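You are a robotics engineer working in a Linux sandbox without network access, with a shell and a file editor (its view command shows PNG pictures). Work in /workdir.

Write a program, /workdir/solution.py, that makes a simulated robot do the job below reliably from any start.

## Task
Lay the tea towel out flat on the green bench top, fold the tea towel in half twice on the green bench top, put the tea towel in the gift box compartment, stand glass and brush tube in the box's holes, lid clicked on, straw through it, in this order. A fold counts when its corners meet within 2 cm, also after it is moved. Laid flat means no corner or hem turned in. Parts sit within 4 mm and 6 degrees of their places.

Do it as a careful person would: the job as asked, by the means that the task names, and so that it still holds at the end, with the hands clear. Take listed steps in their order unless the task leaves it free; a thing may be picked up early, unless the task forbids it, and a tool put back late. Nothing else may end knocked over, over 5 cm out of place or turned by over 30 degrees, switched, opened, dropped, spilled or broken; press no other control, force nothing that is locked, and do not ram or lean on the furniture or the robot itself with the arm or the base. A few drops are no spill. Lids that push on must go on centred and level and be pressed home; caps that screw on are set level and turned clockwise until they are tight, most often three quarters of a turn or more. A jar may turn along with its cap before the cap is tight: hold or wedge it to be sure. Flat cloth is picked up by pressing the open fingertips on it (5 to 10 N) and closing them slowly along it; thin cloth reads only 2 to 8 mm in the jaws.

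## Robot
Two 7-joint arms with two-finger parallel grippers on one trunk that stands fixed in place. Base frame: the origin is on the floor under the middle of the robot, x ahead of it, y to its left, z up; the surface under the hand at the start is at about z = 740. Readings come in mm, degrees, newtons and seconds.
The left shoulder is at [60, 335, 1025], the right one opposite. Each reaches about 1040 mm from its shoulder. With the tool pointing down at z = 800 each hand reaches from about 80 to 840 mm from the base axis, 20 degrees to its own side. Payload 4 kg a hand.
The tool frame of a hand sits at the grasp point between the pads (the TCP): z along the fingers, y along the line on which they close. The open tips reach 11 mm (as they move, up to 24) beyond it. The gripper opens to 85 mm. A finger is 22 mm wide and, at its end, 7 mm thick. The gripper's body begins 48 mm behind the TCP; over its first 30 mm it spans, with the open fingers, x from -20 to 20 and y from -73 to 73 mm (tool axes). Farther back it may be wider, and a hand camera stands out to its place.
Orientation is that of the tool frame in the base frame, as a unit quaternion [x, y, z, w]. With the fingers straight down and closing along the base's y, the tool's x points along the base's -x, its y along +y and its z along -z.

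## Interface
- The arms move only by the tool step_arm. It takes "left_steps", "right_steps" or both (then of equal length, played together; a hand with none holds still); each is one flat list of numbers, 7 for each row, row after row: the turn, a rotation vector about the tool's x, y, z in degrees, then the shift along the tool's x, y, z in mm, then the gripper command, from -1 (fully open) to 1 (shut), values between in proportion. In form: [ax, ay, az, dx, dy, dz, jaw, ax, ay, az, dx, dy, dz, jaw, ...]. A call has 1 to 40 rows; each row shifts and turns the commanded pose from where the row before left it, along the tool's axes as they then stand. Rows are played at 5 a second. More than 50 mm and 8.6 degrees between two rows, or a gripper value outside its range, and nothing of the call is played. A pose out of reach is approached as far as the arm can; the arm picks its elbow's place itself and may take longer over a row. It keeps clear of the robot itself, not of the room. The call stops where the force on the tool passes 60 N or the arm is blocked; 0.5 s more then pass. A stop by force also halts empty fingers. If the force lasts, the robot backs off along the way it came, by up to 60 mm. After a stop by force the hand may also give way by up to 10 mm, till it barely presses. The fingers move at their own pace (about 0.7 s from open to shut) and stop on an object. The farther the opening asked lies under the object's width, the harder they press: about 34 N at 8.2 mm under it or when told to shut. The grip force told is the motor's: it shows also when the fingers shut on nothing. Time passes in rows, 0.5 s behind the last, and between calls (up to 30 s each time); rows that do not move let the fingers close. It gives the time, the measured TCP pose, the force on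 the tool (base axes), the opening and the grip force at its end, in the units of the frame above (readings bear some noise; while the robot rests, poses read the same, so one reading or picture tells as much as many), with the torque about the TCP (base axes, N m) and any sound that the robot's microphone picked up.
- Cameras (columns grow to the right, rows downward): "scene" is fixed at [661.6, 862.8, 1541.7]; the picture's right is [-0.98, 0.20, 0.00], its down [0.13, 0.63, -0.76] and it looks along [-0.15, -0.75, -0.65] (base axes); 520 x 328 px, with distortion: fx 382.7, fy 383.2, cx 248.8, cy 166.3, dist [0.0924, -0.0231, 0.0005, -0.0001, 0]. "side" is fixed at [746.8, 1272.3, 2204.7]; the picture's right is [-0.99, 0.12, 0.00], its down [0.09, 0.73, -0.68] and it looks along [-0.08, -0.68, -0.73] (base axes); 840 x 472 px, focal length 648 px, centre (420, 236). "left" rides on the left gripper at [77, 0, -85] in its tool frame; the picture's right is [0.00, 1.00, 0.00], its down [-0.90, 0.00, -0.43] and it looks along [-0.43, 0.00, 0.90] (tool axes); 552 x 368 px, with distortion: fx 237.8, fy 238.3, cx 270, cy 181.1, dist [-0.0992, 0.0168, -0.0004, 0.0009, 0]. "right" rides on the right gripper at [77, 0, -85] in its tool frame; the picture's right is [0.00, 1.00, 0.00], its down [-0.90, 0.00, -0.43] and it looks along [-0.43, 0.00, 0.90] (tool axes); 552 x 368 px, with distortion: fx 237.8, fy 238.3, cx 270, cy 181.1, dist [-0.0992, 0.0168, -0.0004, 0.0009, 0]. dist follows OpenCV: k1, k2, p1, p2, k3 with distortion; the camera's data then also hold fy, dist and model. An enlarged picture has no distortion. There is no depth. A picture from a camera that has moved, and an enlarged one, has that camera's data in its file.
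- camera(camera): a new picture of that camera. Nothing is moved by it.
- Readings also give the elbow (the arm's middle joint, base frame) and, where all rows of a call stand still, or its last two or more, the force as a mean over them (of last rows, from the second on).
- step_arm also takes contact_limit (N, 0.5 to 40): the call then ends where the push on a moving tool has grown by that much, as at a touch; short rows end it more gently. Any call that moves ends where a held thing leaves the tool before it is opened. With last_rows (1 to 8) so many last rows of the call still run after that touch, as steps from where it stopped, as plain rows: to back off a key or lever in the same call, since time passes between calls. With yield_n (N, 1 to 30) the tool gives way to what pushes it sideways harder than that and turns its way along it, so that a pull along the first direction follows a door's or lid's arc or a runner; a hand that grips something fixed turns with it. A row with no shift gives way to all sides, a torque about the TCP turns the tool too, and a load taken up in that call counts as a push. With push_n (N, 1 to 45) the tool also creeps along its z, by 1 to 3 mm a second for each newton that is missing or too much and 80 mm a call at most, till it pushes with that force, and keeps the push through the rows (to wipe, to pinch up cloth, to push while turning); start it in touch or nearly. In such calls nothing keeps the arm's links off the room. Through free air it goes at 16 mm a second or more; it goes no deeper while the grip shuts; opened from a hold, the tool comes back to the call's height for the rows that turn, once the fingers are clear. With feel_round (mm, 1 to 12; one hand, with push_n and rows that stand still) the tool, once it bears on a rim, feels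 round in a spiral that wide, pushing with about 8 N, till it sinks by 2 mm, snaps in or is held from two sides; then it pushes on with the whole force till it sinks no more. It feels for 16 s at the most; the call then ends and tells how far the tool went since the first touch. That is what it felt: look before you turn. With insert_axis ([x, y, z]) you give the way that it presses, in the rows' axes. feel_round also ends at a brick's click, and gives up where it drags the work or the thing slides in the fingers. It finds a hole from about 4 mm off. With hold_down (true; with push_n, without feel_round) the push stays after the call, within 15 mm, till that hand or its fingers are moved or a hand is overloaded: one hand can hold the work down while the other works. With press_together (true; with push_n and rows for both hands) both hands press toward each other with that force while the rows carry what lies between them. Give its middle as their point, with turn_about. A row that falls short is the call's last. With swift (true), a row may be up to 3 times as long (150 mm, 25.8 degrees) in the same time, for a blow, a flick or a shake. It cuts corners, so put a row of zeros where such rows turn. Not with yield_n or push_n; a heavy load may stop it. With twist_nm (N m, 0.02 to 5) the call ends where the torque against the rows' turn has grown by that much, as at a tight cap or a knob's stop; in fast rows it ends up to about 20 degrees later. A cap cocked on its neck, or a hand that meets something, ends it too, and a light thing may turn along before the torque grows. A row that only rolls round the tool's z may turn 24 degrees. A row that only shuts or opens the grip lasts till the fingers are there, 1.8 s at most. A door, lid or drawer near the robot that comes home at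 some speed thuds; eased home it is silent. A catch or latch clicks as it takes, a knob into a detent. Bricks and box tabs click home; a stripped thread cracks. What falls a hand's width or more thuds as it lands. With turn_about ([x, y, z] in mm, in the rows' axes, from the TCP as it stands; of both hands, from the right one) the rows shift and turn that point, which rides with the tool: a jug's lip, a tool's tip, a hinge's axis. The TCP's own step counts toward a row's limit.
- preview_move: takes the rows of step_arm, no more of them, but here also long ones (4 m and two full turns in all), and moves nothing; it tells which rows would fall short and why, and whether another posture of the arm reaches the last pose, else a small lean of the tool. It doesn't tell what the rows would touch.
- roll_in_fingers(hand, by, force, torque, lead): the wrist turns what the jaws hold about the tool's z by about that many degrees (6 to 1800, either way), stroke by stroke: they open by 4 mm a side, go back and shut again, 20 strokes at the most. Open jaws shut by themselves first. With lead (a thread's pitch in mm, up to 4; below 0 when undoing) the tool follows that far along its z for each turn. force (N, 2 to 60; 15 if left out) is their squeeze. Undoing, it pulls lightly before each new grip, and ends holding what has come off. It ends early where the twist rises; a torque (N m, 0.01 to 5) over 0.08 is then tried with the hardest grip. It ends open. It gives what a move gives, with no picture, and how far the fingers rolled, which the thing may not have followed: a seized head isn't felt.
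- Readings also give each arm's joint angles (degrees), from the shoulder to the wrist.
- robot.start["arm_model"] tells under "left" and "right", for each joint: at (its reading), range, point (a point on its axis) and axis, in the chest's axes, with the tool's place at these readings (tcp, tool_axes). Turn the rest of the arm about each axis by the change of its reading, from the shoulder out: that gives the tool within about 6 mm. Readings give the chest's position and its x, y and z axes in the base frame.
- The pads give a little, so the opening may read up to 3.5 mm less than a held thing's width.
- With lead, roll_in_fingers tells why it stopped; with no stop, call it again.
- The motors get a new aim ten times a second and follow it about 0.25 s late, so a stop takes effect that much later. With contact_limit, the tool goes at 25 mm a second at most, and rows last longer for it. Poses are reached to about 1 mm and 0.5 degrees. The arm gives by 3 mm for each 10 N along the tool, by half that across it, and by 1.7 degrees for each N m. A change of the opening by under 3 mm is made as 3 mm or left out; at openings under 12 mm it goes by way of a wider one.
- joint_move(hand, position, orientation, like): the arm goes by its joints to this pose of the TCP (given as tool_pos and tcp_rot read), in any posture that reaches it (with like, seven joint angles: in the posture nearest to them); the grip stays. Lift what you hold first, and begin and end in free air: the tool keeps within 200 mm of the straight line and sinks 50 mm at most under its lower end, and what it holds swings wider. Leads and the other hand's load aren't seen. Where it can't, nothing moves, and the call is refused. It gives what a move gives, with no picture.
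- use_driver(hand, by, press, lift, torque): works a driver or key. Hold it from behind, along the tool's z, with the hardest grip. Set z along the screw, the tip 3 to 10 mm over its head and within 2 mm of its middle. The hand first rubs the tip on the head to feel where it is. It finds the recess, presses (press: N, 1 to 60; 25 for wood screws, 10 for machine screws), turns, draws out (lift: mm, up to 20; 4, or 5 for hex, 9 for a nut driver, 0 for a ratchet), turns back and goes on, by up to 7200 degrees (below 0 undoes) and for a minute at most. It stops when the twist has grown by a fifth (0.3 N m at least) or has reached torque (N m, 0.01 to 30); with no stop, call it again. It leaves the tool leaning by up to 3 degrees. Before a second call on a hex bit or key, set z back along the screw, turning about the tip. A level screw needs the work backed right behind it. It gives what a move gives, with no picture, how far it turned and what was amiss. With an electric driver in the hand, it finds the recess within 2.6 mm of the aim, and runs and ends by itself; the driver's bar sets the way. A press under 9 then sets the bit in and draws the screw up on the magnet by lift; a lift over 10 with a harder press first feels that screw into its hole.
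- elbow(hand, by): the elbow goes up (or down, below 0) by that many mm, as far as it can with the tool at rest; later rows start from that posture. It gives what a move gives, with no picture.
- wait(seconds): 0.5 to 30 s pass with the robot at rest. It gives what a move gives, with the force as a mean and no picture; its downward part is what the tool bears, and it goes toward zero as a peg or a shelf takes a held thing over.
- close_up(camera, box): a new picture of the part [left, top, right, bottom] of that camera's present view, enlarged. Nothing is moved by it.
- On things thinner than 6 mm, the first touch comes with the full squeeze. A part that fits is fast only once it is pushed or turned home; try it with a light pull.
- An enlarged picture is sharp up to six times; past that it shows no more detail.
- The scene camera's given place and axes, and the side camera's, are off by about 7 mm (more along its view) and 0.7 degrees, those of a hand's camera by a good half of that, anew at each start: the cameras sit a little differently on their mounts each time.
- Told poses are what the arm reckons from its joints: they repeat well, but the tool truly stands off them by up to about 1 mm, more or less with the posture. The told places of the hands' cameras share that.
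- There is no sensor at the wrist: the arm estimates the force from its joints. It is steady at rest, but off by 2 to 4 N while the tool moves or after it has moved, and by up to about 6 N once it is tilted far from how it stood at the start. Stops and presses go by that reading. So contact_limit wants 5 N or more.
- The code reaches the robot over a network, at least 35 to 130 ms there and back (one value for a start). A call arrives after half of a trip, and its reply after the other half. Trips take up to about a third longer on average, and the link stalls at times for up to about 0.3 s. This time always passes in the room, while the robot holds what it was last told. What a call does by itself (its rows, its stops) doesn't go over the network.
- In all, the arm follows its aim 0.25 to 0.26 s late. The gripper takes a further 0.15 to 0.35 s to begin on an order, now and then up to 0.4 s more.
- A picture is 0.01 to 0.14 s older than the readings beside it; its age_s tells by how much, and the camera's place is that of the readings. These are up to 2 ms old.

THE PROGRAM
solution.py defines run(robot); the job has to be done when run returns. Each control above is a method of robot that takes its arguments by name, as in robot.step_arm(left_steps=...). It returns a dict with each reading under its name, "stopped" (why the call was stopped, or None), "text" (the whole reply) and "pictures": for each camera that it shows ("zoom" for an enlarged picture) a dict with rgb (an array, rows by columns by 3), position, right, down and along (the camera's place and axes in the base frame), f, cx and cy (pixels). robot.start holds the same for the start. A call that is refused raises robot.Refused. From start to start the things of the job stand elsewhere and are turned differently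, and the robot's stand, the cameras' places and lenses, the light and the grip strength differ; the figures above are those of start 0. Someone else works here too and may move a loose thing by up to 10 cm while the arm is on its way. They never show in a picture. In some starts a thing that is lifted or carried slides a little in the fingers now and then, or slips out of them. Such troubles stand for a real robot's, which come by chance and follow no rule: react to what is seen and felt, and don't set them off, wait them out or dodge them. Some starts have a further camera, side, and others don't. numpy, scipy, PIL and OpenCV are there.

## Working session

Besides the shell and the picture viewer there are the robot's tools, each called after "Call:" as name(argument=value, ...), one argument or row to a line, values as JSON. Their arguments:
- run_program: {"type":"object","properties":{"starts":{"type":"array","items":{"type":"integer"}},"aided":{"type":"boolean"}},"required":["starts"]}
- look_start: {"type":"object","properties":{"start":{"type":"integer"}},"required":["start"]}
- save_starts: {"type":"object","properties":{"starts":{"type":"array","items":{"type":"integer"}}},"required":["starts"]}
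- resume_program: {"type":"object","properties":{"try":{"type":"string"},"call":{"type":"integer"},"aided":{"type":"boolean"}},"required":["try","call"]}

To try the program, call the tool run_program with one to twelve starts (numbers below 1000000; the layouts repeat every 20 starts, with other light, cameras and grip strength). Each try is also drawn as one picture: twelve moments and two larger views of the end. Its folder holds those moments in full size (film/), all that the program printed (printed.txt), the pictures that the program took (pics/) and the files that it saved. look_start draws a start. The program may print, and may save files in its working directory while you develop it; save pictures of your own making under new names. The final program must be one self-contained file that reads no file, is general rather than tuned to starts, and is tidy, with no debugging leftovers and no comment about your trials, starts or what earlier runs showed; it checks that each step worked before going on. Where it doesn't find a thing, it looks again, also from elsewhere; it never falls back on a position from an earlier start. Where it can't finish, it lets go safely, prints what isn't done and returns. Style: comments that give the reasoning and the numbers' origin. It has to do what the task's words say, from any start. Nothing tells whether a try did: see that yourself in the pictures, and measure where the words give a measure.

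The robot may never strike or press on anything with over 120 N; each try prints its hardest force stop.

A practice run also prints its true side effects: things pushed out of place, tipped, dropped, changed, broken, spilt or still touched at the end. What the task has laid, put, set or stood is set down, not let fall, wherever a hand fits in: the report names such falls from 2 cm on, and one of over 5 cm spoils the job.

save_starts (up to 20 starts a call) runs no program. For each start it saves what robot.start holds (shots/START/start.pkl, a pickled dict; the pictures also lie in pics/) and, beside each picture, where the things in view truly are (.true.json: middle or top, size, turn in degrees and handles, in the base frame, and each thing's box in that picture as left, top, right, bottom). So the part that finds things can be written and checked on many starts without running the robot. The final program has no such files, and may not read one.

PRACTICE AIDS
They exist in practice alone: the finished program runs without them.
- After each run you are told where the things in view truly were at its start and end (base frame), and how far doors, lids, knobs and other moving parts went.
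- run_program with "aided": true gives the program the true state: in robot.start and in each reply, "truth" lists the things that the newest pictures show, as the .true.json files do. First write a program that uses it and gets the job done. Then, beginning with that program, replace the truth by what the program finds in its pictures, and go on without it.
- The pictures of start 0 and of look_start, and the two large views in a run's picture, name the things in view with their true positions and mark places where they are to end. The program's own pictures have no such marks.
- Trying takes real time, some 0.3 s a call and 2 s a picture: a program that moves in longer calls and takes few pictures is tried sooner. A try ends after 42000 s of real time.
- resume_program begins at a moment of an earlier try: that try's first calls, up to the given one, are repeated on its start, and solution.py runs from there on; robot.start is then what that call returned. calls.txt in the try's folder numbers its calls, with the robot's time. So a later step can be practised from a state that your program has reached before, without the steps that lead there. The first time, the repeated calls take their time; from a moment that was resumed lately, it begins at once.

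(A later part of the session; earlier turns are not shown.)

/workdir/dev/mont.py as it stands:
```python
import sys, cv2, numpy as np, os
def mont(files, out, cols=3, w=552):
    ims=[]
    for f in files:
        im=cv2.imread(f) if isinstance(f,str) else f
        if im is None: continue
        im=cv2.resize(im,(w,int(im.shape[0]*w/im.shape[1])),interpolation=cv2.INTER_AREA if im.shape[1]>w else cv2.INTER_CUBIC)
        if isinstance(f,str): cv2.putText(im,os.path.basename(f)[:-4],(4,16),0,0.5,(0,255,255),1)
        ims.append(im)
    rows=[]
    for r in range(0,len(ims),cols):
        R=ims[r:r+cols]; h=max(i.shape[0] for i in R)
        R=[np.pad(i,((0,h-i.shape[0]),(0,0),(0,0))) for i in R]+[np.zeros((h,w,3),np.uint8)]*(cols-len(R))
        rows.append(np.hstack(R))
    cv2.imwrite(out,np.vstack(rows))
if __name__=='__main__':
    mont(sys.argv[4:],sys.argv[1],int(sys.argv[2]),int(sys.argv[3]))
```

View /workdir/v/m.png

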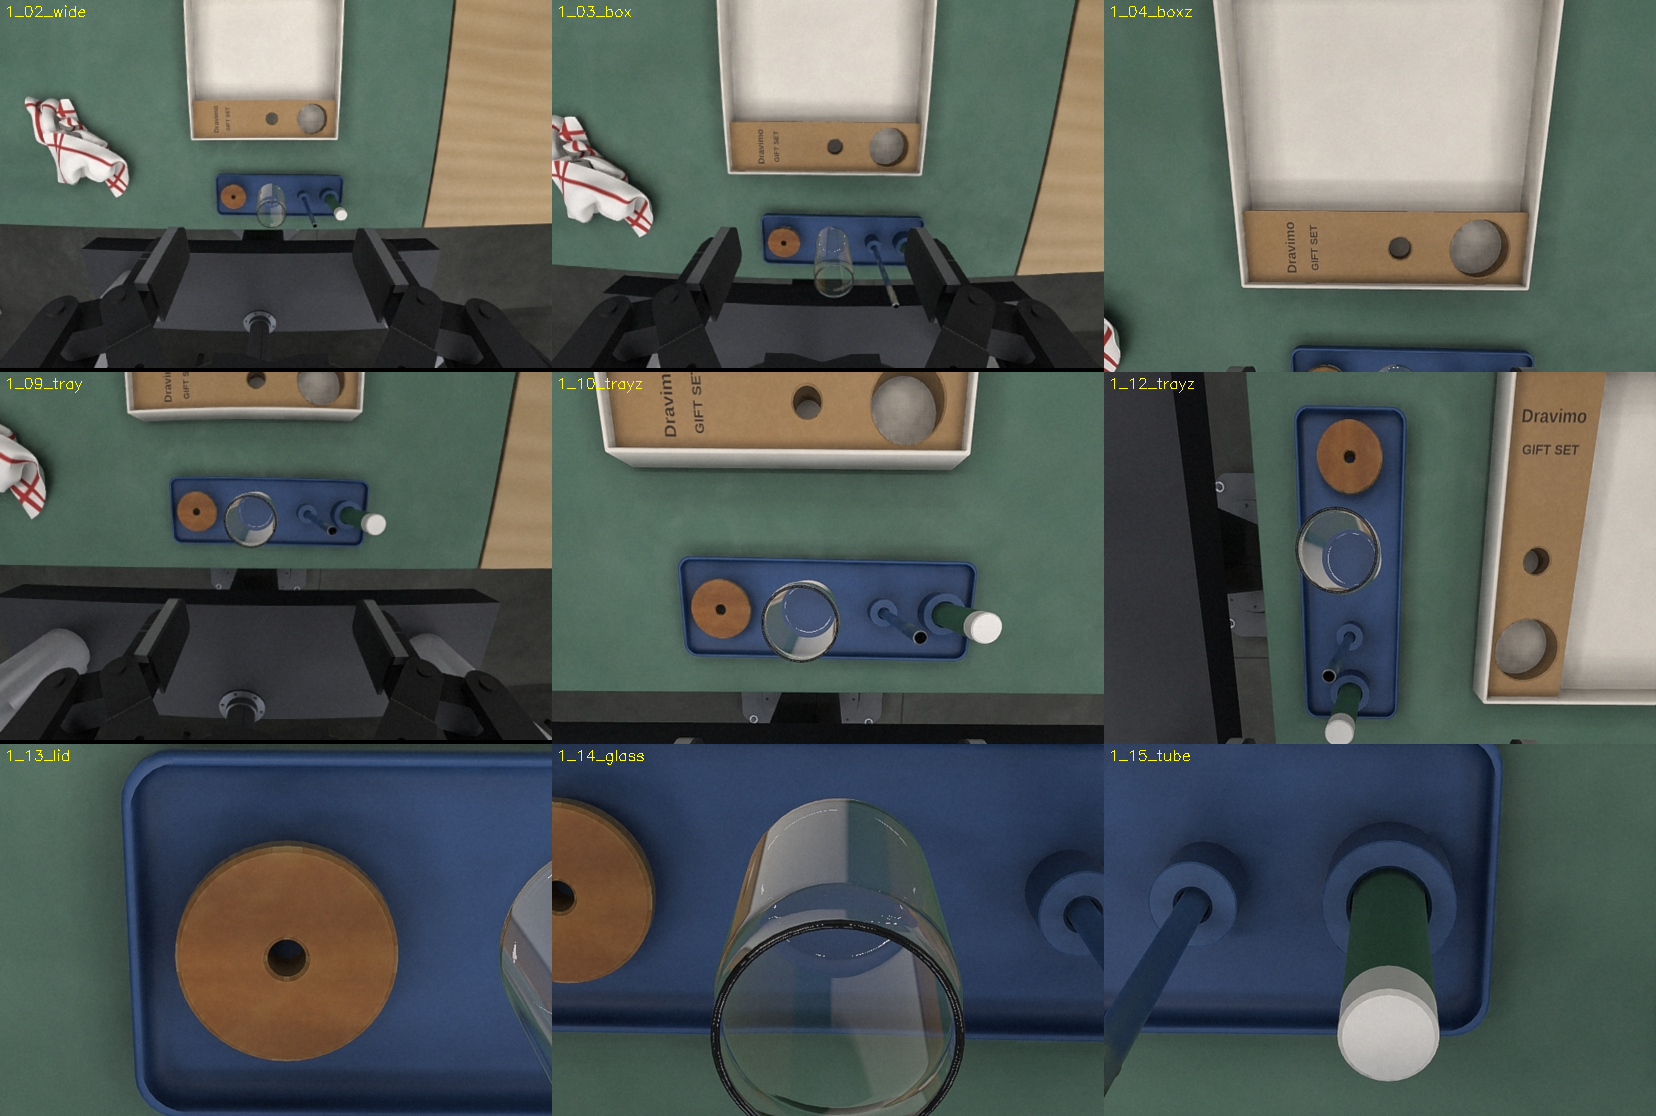

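```bash
cd /workdir; python3 dev/mont.py v/m.png 4 460 v/s/{2,4,8,9,10,15,19}_02* v/s/1_17* v/s/{2,4,8,9,10,15,19}_10* v/s/8_19*
```

```text
(no output)
```

View /workdir/v/m.png

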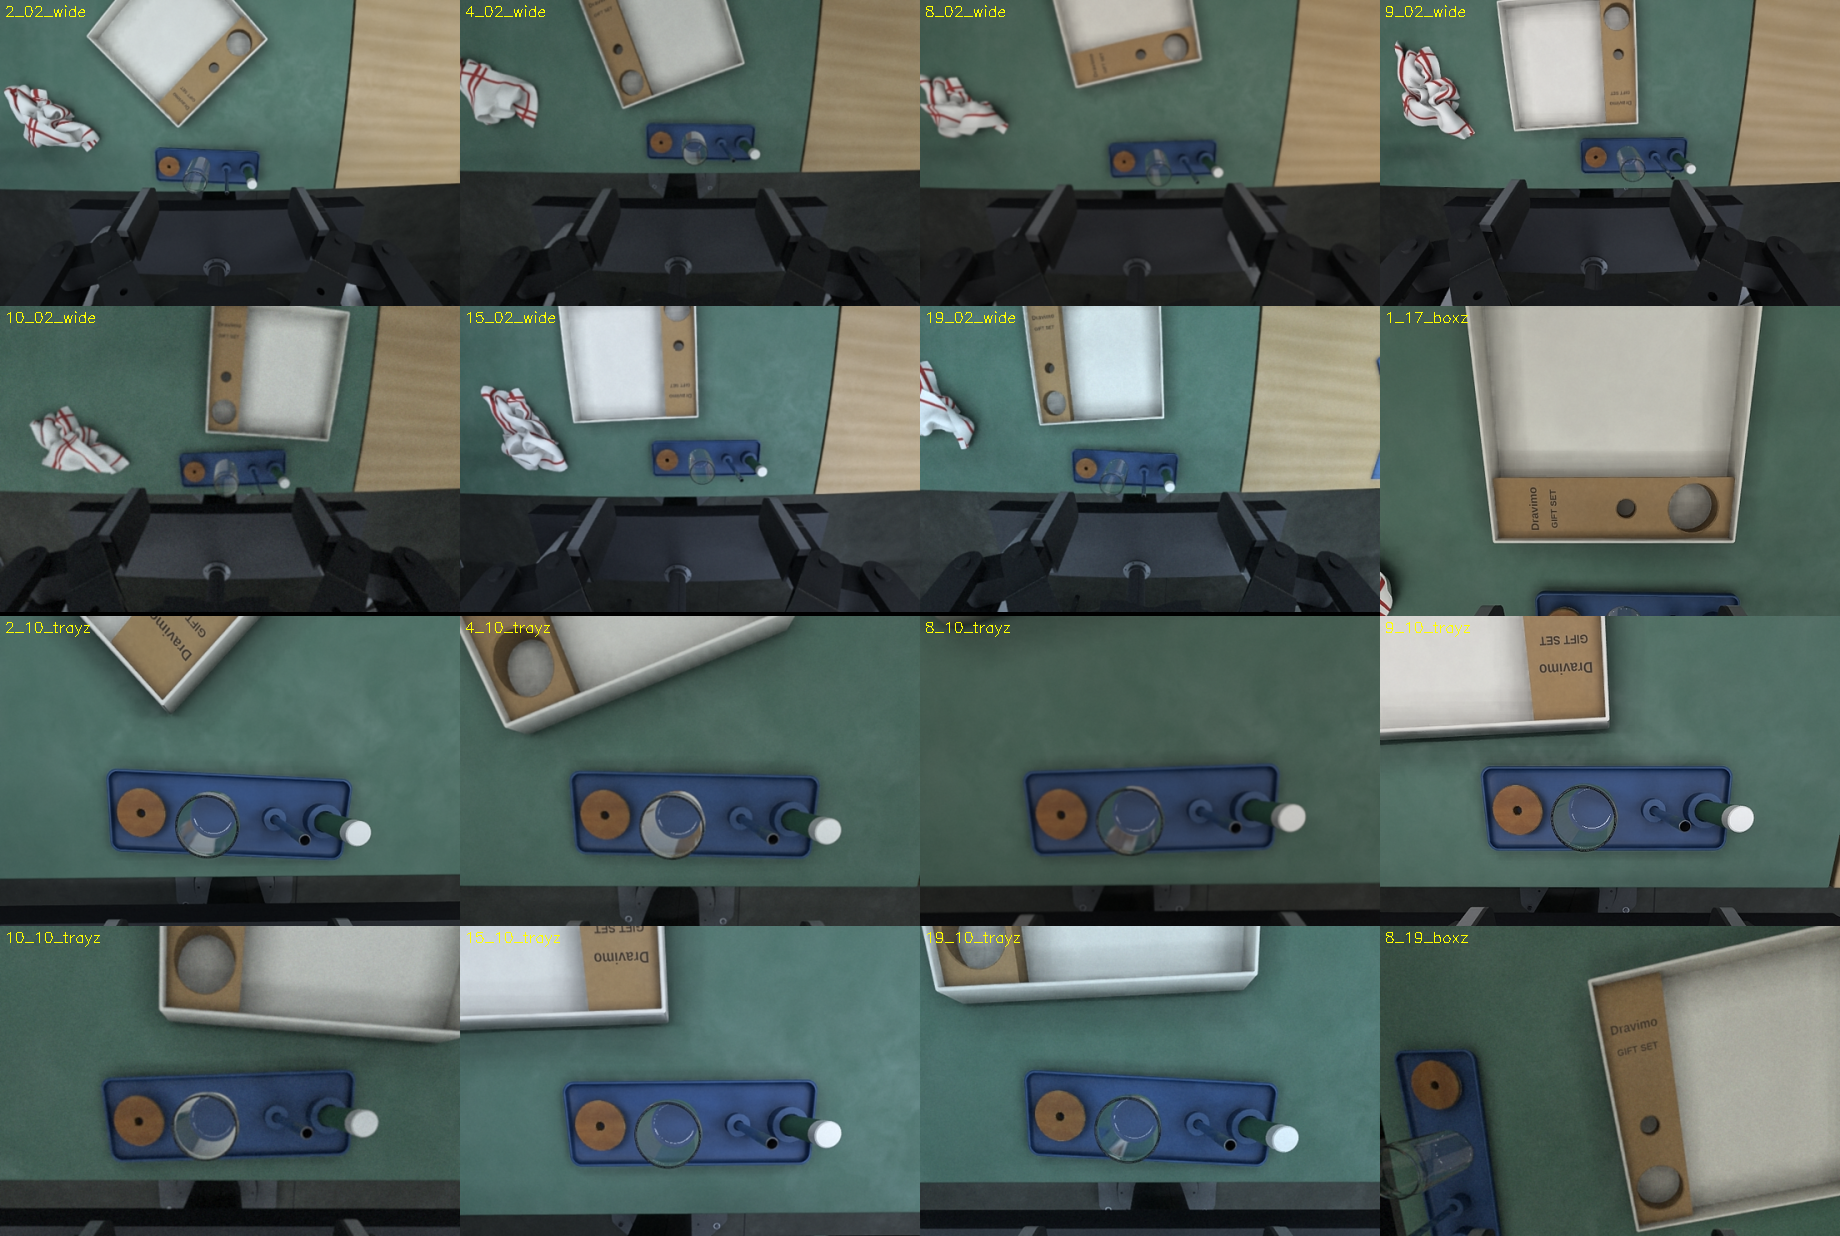

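```bash
cd /workdir; ls; ls dev; wc -l dev/*.py
```

```text
__pycache__
dev
pics
runs
shots
solution.py
start0
v
base.py
clamp.py
cloth.py
dry10.py
dry11.py
dry5.py
dry6.py
dry8.py
dry9.py
exp10a.py
exp11a.py
exp2.py
exp3.py
exp4.py
exp5.py
exp6.py
exp7.py
exp8.py
exp9a.py
fake.py
kin.py
mont.py
rect.py
second.py
sum4.sh
survey.py
var.sh
  120 dev/base.py
   56 dev/clamp.py
  142 dev/cloth.py
   15 dev/dry10.py
   16 dev/dry11.py
   17 dev/dry5.py
   20 dev/dry6.py
   29 dev/dry8.py
   17 dev/dry9.py
   12 dev/exp10a.py
   41 dev/exp11a.py
   98 dev/exp2.py
   22 dev/exp3.py
  138 dev/exp4.py
   33 dev/exp5.py
   88 dev/exp6.py
   98 dev/exp7.py
  151 dev/exp8.py
   49 dev/exp9a.py
   30 dev/fake.py
   38 dev/kin.py
   17 dev/mont.py
   14 dev/rect.py
   62 dev/second.py
   20 dev/survey.py
 1343 total
```

```bash
cd /workdir; cat dev/base.py dev/cloth.py
```

```text
import numpy as np, cv2, pickle, time
from scipy.spatial.transform import Rotation as Rot
T0 = time.time()
LOG = []
def log(*a):
    s = ' '.join(str(np.round(x, 1).tolist()) if isinstance(x, (np.ndarray, float)) else str(x) for x in a)
    with open('log.txt', 'a') as f: f.write(s + '\n')
SH = {'left': np.array([60., 335, 1025]), 'right': np.array([60., -335, 1025])}
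def orient(yaw, lx=0, ly=0):
    return Rot.from_rotvec([ly, -lx, 0], degrees=True) * Rot.from_euler('z', yaw, degrees=True) * Rot.from_quat([0, 1, 0, 0])
def unit(v): v = np.asarray(v, float); return v / (np.linalg.norm(v) + 1e-9)
def dirv(a): return np.array([np.cos(np.radians(a)), np.sin(np.radians(a))])
def ang(v): return np.degrees(np.arctan2(v[1], v[0]))
def tip(w):
    s = (w / 2 - 5.5) / 57.15
    return 24 - 57.15 * (1 - np.sqrt(1 - s * s))
def jw(w): return float(np.clip(1 - 2 * w / 85, -1, 1))
def lean_for(h, p, d=None, least=0, reach=705):
    p = np.asarray(p, float)
    d = unit((p - SH[h])[:2]) if d is None else unit(d)
    best = (1e9, 0)
    for t in range(least, 70):
        w = p - 309.5 * orient(0, *(t * d)).apply([0, 0, 1])
        r = np.linalg.norm(w - SH[h])
        if r < reach: return t * d
        best = min(best, (r, t))
    return best[1] * d
def aim(h, p, yaw, d=None, least=0, w=None):
    return np.array([*p, yaw, *lean_for(h, p, d, least), np.nan if w is None else w], float)

class Arms:
    """aim: x y z yaw lx ly width"""
    def __init__(s, robot):
        s.r = robot; s.last = robot.start; s.cmd = {}; s.at = {}
        for h in SH:
            s.at[h] = np.array([0, 0, 0, 0, 0, 0, s.last[h + '_gripper_width']], float)
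            if s.at[h][6] < 10: s.at[h][6] = 0
            s.sync(h)
            q = s.last[h + '_joint angles']
            s.at[h][3] = s.near(s.at[h][3], 150 - q[6] + 20 if h == 'left' else -150 + q[6] + 20)
    @staticmethod
    def near(a, b): return b + (a - b + 180) % 360 - 180
    def pos(s, h): return np.array(s.last[h + '_tool_pos'], float)
    def rot(s, h): return Rot.from_quat(s.last[h + '_tcp_rot'])
    def sync(s, h):
        R = s.rot(h); z = R.apply([0, 0, 1])
        l = unit(z[:2]) * np.degrees(np.arccos(np.clip(-z[2], -1, 1)))
        y = (R * orient(0).inv()); y = Rot.from_rotvec([l[1], -l[0], 0], degrees=True).inv() * y
        s.at[h] = np.array([*s.pos(h), s.near(y.as_rotvec(degrees=True)[2], s.at[h][3]), *l, s.at[h][6]])
    def move(s, v=45, hold=0, keep=False, **kw):
        paths = {h: np.atleast_2d(np.array(kw.pop(h), float)) for h in SH if h in kw}
        rows = {h: [s.at[h]] for h in paths}
        for k in range(max(len(P) for P in paths.values())):
            goal = {h: np.where(np.isnan(P[min(k, len(P) - 1)]), rows[h][-1], P[min(k, len(P) - 1)]) for h, P in paths.items()}
            vk = v[k] if np.ndim(v) else v
            n = 1
            for h, g in goal.items():
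                d = g - rows[h][-1]
                n = max(n, np.linalg.norm(d[:3]) / vk, np.linalg.norm(d[3:6]) / 8.0)
            n = int(np.ceil(n - 1e-6))
            for h, g in goal.items():
                a = rows[h][-1]
                rows[h] += [a + (g - a) * i / n for i in range(1, n + 1)]
        for h in rows: rows[h] += [rows[h][-1]] * hold
        N = len(rows[h]) - 1
        for a in range(0, N, 40):
            args = {}
            for h, P in rows.items():
                out = []
                for p, q in zip(P[a:a + 40], P[a + 1:a + 41]):
                    Ri = orient(*p[3:6]).inv()
                    out += [*(Ri * orient(*q[3:6])).as_rotvec(degrees=True), *Ri.apply(q[:3] - p[:3]), jw(q[6])]
                args[h + '_steps'] = [float(x) for x in out]; s.at[h] = q.copy()
            s.last = s.r.step_arm(**args, **kw)
            if s.last['stopped']:
                log('  STOP', s.last['stopped'][:120]); break
        for h in rows:
            e = np.linalg.norm(s.pos(h) - s.at[h][:3])
            if e > 12 and not s.last['stopped']: log('  SHORT', h, e, s.last['text'][-300:].replace('\n', ' | '))
            if s.last['stopped'] or 'push_n' in kw or not keep or e > 12: s.sync(h)
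        return s.last
    def rep(s, tag, *hs):
        r = s.last
        log(tag, 't', r['time_s'], 'real %.0f' % (time.time() - T0))
        for h in hs: log('     ', h, r[h + '_tool_pos'], 'F', r[h + '_wrist_force'], 'w', r[h + '_gripper_width'], r[h + '_grasp_force'], 'q', [int(x) for x in r[h + '_joint angles']])
def truth(r):
    return {t['name']: t for t in r.get('truth', [])}
def tw(r):
    t = truth(r).get('tea towel')
    if t:
        c = np.array(t['own_corners'])
        log('   towel', c.astype(int).tolist(), 'open', str(t['lies_open']), 'top', t['top_z'], 'sides', [int(np.linalg.norm(c[i] - c[(i + 1) % 4])) for i in range(4)], 'diag', int(np.linalg.norm(c[0] - c[2])), int(np.linalg.norm(c[1] - c[3])))
        return c
BOXES = [[531, -40], [588, -17], [623, 77], [609, 68], [641, 29], [576, 6], [565, 40], [582, -35], [674, 14], [549, 41], [539, -145], [609, 45], [557, -10], [575, 54], [580, 7], [588, 94], [549, 87], [567, -2], [568, -12], [576, 83]]
def layout(T): return int(np.argmin(np.linalg.norm(np.array(BOXES) - T['gift box']['centre'][:2], axis=1)))

N = np.nan
def rel(A, h, dx=0, dy=0, dz=0, w=N):
    a = A.at[h].copy(); a[:3] += [dx, dy, dz]; a[6] = w
    return a
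def project(pic, P):
    d = np.atleast_2d(P) - pic['position']
    x, y = d @ pic['right'] / (d @ pic['along']), d @ pic['down'] / (d @ pic['along'])
    k = pic.get('dist', np.zeros(5)); r2 = x * x + y * y; g = 1 + k[0] * r2 + k[1] * r2 * r2
    return np.stack([pic['cx'] + pic['f'] * x * g, pic['cy'] + pic.get('fy', pic['f']) * y * g], -1)
def campic(A, h):
    R = A.rot(h)
    return dict(position=A.pos(h) + R.apply([77, 0, -85]), right=R.apply([0, 1, 0]), down=R.apply([-.9023, 0, -.4312]), along=R.apply([-.4312, 0, .9023]), f=237.8, cx=270, cy=181.1, dist=[-.0992, .0168])
def zoom(A, h, P, half=60):
    pic = campic(A, h); u, v = project(pic, P)[0]; s = min(270, max(46, 237.8 * half / np.linalg.norm(np.array(P) - pic['position'])))
    u = np.clip(u, s, 551 - s); v = np.clip(v, s * 2 / 3, 367 - s * 2 / 3)
    return A.r.close_up(camera=h, box=[int(u - s), int(v - s * 2 / 3), int(u + s), int(v + s * 2 / 3)])
def save(name, r):
    p = list(r['pictures'].values())[0]
    cv2.imwrite(name + '.jpg', p['rgb'][:, :, ::-1]); return r
def top(A, c, z=1080):
    A.move(left=[c[0] + 34, c[1], z, 180, 25.5, 0, 85])
    return tw(A.r.camera(camera='left'))
def side(A):
    return tw(A.r.camera(camera='side'))
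class Lost(Exception): pass
CFG = dict(W=58, ins=23, press=2.4, rel='soft', more=20, drag=90, conv=8, end='par', cend='perp')
def mv(A, **kw):
    r = A.move(**kw)
    if r['stopped']: raise Lost(r['stopped'])
    return r
def perp(u): return np.array([-u[1], u[0]])
def turn(v, a): c, s = dirv(a); return np.array([c * v[0] - s * v[1], s * v[0] + c * v[1]])
def tip_aim(h, g, dz, yaw, w, lean=None, d=None, least=0):
    """aim that puts the lowest edge of the fingertips dz over the bench at g"""
    if lean is None: lean = lean_for(h, [g[0], g[1], 764 + dz], d, least)
    z = orient(yaw, *lean).apply([0, 0, 1]); t = np.radians(np.linalg.norm(lean))
    return np.array([*(np.array([g[0], g[1], 740 + dz + 9 * np.sin(t)]) - tip(w) * z), yaw, *lean, w])
def tip_at(A, h): return A.pos(h) + A.rot(h).apply([0, 0, tip(A.at[h][6])])
def along_tool(h, g, yaw):
    d = dirv(yaw); return d if d @ (np.asarray(g) - SH[h][:2]) > 0 else -d
def pinch(A, spots, tag, thick=0, rise=0):
    """spots: hand -> (start xy, end xy, yaw, opening)"""
    press = CFG['press'] - thick; n = int(np.ceil((max(s[3] for s in spots.values()) - 14) / 11.5))
    def L(h, f, dz, fj=None):
        g0, g1, yaw, W = spots[h]; wd = lambda f: W + (14 - W) * f if f <= 1 else 0
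        side = np.linalg.norm(g1 - g0) > 15
        tilt = unit(g1 - g0) * (2 + np.degrees(rise / W)) if side else np.zeros(2)
        if side and np.linalg.norm(g1 - SH[h][:2]) > 715 and unit(g1 - g0) @ unit(g1 - SH[h][:2]) > 0.7:
            tilt = lean_for(h, [*g1, 764], g1 - g0, 2, 724); tilt *= min(1, 7 / np.linalg.norm(tilt))
        lean = tilt + lean_for(h, np.array([*g1, 764]) - 309.5 * np.r_[np.radians(tilt), 0], along_tool(h, g0, yaw), reach=724)
        if CFG.get('apart'):
            o = unit(spots['left' if h == 'right' else 'right'][0] - g0) if len(spots) > 1 else np.zeros(2); lean = lean + o * max(0, CFG['apart'] - (lean - tilt) @ o)
        a = tip_aim(h, g0 + (g1 - g0) * min(1, (W - wd(f)) / (W - 4)), dz, yaw, wd(f), lean)
        a[2] += np.radians(np.linalg.norm(tilt)) * max(0, wd(f) / 2 - 9) * 0.6 if not rise else rise * (1 - 0.5 * wd(f) / W) - 0.8
        if fj is not None: a[6] = wd(fj)
        return a
    for k in range(3):
        A.move(v=[45, 30], keep=True, **{h: [L(h, 0, 55), L(h, 0, 9)] for h in spots})
        if not A.last['stopped'] and max(np.linalg.norm(A.pos(h) - L(h, 0, 9)[:3]) for h in spots) < 4: break
    A.move(v=6, keep=True, **{h: L(h, 0, -press) for h in spots}); f0 = {h: A.last[h + '_wrist_force'][2] for h in spots}; t0 = A.last['time_s']
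    F = [*np.linspace(0, 1, n + 1), 2, 2]
    P = {h: [L(h, f, -press, fj) for f, fj in zip(F, F[1:])] + [L(h, 2, -press + 2), L(h, 2, 3), L(h, 2, 13), L(h, 2, 25)] for h in spots}
    for h in spots:
        d = spots[h][1] - spots[h][0]
        if np.linalg.norm(d) > 15: P[h][0][:2] += 2.0 * unit(d)
        else:
            for i in range(n + 1): P[h][i][:2] += (2 if i == 0 else (-1) ** i) * dirv(spots[h][2])
    r2 = A.move(**P)
    if r2['stopped'] and 'left the tool' in r2['stopped']: r2 = A.move(**{h: [L(h, 2, 3), L(h, 2, 13), L(h, 2, 25)] for h in spots})
    ok = {h: 0.8 < r2[h + '_gripper_width'] < 25 for h in spots}
    for h in spots: log('PINCH', tag, h, 'OK' if ok[h] else 'MISS', 'W', spots[h][3], 'lean', A.at[h][4:6].round().astype(int).tolist(), 'F', f0[h], 'w', r2[h + '_gripper_width'], r2[h + '_grasp_force'], 'Fxy', r2[h + '_wrist_force'][:2], 'dt', round(r2['time_s'] - t0, 1))
    return ok
def grab(A, find, hands, tag, thick=0, rise=0):
    todo = list(hands); got = {}
    for k in range(3):
        spots = find(k); got.update({h: spots[h] for h in todo})
        ok = pinch(A, {h: spots[h] for h in todo}, tag, thick, rise)
        todo = [h for h in todo if not ok[h]]
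        if not todo: return got
    raise Lost('no grip ' + tag)
def spot(p, e, n, kind, k, yaw):
    """p corner; e along the held hem; n into the cloth"""
    if kind == 'perp':
        W = 52 + 8 * k; g = p + CFG['side'] * e + (W / 2 - 6) * n; g1 = g + (W / 2 - 4) * n; d = e
    else:
        ins, W = kind; g = p + (ins + 4 * k) * unit(e + n); d = e + n; g1 = g + CFG['conv'] * e; W = min(84, W + 8 * k)
    a = yaw + (ang(d) - yaw + 90) % 180 - 90
    return g, g1, a, W
def release(A, hs, under=0, how=None, back=None):
    how = how or CFG['rel']; G = {h: tip_at(A, h)[:2] for h in hs}
    def at(h, ww, dz, f=0, wj=None):
        a = A.at[h]; y = orient(*a[3:6]).apply([0, 1, 0])
        b = tip_aim(h, G[h] + (f * back[h] if back else 0), dz + under + abs(y[2]) * ww / 2, a[3], ww, a[4:6])
        if wj is not None: b[6] = wj
        return b
    if how == 'soft':
        z = CFG['drop']; P = {h: [at(h, 0, z + 5), at(h, 0, z), at(h, 0, z, 0, 34), at(h, 34, z + 1, .6), at(h, 34, z + 11, .6), at(h, 34, 40, .6), at(h, 34, 85, .6)] for h in hs}
    else:
        P = {h: [at(h, 0, 9), at(h, 0, 3), at(h, 0, -1), at(h, 0, -1, .1, 18), at(h, 18, -1, .35, 36), at(h, 36, -1, .7, 54), at(h, 54, -1, 1), at(h, 54, 0, 1.01), at(h, 54, 10, 1), at(h, 54, 40, 1), at(h, 54, 85, 1)] for h in hs}
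    t = A.last['time_s']; A.move(**P); log('release', how, round(A.last['time_s'] - t, 1))
def view_aim(h, c, z, yaw=180, w=85):
    d = -dirv(yaw); R = orient(yaw, *(10 * d))
    return np.array([*(np.array([c[0], c[1], z]) - R.apply([77, 0, -85])), yaw, *(10 * d), w])
NV = [0]
def shot(tag, r): NV[0] += 1; return save(f's{NV[0]:02d}_{tag}', r)
OPEN = [0]
def top(A, c, z, tag, **other):
    A.move(left=view_aim('left', c, z), **other)
    if A.last['stopped']: A.move(left=view_aim('left', c, z), **other)
    r = A.r.close_up(camera='left', box=[100, 0, 440, 226])
    log(tag, 't', A.last['time_s'], 'real %.0f' % (time.time() - T0))
    c = tw(shot(tag, r))
    if c is not None:
        OPEN[0] = truth(r)['tea towel']['lies_open']
        import json; json.dump(dict({k: np.asarray(v).tolist() for k, v in r['pictures']['zoom'].items() if k != 'rgb'}, corners=c.tolist()), open(f's{NV[0]:02d}_{tag}.json', 'w'))
    return c if c is not None else now(A)
def now(A, tag=None, cams=('left', 'right', 'scene')):
    for cam in cams:
        r = A.r.camera(camera=cam); t = truth(r).get('tea towel')
        if t:
            if tag: log('  ', tag, np.array(t['own_corners']).astype(int).tolist(), 'tips', [tip_at(A, h).round().astype(int).tolist() for h in SH]); shot(tag, r)
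            return np.array(t['own_corners'])
def hands(A, tag): log(tag, [(A.last[h + '_gripper_width'], A.last[h + '_grasp_force'], A.last[h + '_wrist_force'][:2], int(A.last[h + '_joint angles'][6])) for h in SH])

class Pair:
    """two hands on one hem; pose = middle xy, fingertip height, heading right->left, spacing"""
    def __init__(s, A):
        s.A = A; R, L = tip_at(A, 'right'), tip_at(A, 'left')
        a = ang(L - R); s.pose = np.array([*(R + L)[:2] / 2, (R[2] + L[2]) / 2 - 740, a, np.linalg.norm((L - R)[:2])])
        s.off = {h: A.at[h][3] - a for h in SH}
    def aims(s, p):
        return {h: tip_aim(h, p[:2] + sg * p[4] / 2 * dirv(p[3]), p[2], p[3] + s.off[h], 0) for h, sg in (('left', 1), ('right', -1))}
    def go(s, poses, v=45, hold=0):
        P = {h: [] for h in SH}; V = []
        for p, vv in zip(poses, v if np.ndim(v) else [v] * len(poses)):
            p = np.where(np.isnan(p), s.pose, p); d = p - s.pose
            n = int(np.ceil(max(1e-6, (np.linalg.norm(d[:3]) + abs(np.radians(d[3])) * p[4] / 2 + abs(d[4]) / 2) / vv, abs(d[3]) / 7)))
            for i in range(1, n + 1):
                for h, a in s.aims(s.pose + d * i / n).items(): P[h].append(a)
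                V.append(49)
            s.pose = p
        return mv(s.A, v=V, hold=hold, **P)
def gaps(c, pairs): return [(c[i] - c[j])[:2].round().astype(int).tolist() for i, j in pairs]
def take_edge(A, find, side, kinds, yaws, tag, thick=0):
    def spots(k):
        pR, pL = find(k); u = unit(pL - pR); n = side * perp(u)
        return {'right': spot(pR, u, n, kinds[0], k, yaws[0]), 'left': spot(pL, -u, n, kinds[1], k, yaws[1])}
    return grab(A, spots, SH, tag, thick)
def s_fold(A, pR, pL, length, M, a, tag, target, under, kind, hyst):
    """pick hem pR-pL (cloth to its left), fold so that the hem's middle ends at M with heading a"""
    got = take_edge(A, lambda k: (pR, pL), 1, (kind, kind), (-150, 150), tag)
    now(A, tag + '_held')
    P = Pair(A); D = P.pose[4] - 4; a0 = ang(pL - pR)
    offs = {h: turn(got[h][1] - p, -a0) + hyst * [sg, 1] for h, p, sg in (('right', pR, 1), ('left', pL, -1))}
    s = -perp(dirv(a)); ins = (offs['left'][1] + offs['right'][1]) / 2; Lg = length - ins; half = length / 2; n0 = perp(dirv(a0))
    pose = lambda ds, z: [*(M + ds * s), z, a, D]
    P.go([[*(P.pose[:2] + n0 * 0.25 * Lg), 0.55 * Lg, N, D], pose(CFG['drag'] + 20, Lg + 30)], v=38, hold=4); hands(A, 'hang'); now(A, tag + '_hang')
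    laid = half + 15
    P.go([pose(CFG['drag'] - 70, Lg - 40), pose(-laid - 35, Lg - laid), pose(-half * 0.55 - ins / 2, half * 0.38), pose(-50 - ins, 40)], v=25); c = now(A, tag + '_near')
    tR, tL = target(c); a1 = ang(tL - tR)
    gR, gL = tR + turn(offs['right'], a1), tL + turn(offs['left'], a1)
    P.go([[*(gR + gL) / 2, 16 + under, ang(gL - gR), min(D + 8, np.linalg.norm(gL - gR))]], v=15); hands(A, 'placed'); now(A, tag + '_over')
    release(A, SH, under, back={h: turn(got[h][0] - got[h][1], a - a0) for h in SH})
def stroke(A, g0, g1, dz, yaw, h='left'):
    T = lambda g, z: tip_aim(h, g, z, yaw, 0)
    A.move(v=[45, 30, 5, 4, 10, 45], **{h: [T(g0, 60), T(g0, 12), T(g0, dz), T(g1, dz), T(g1, 20), T(g1, 60)]})
```

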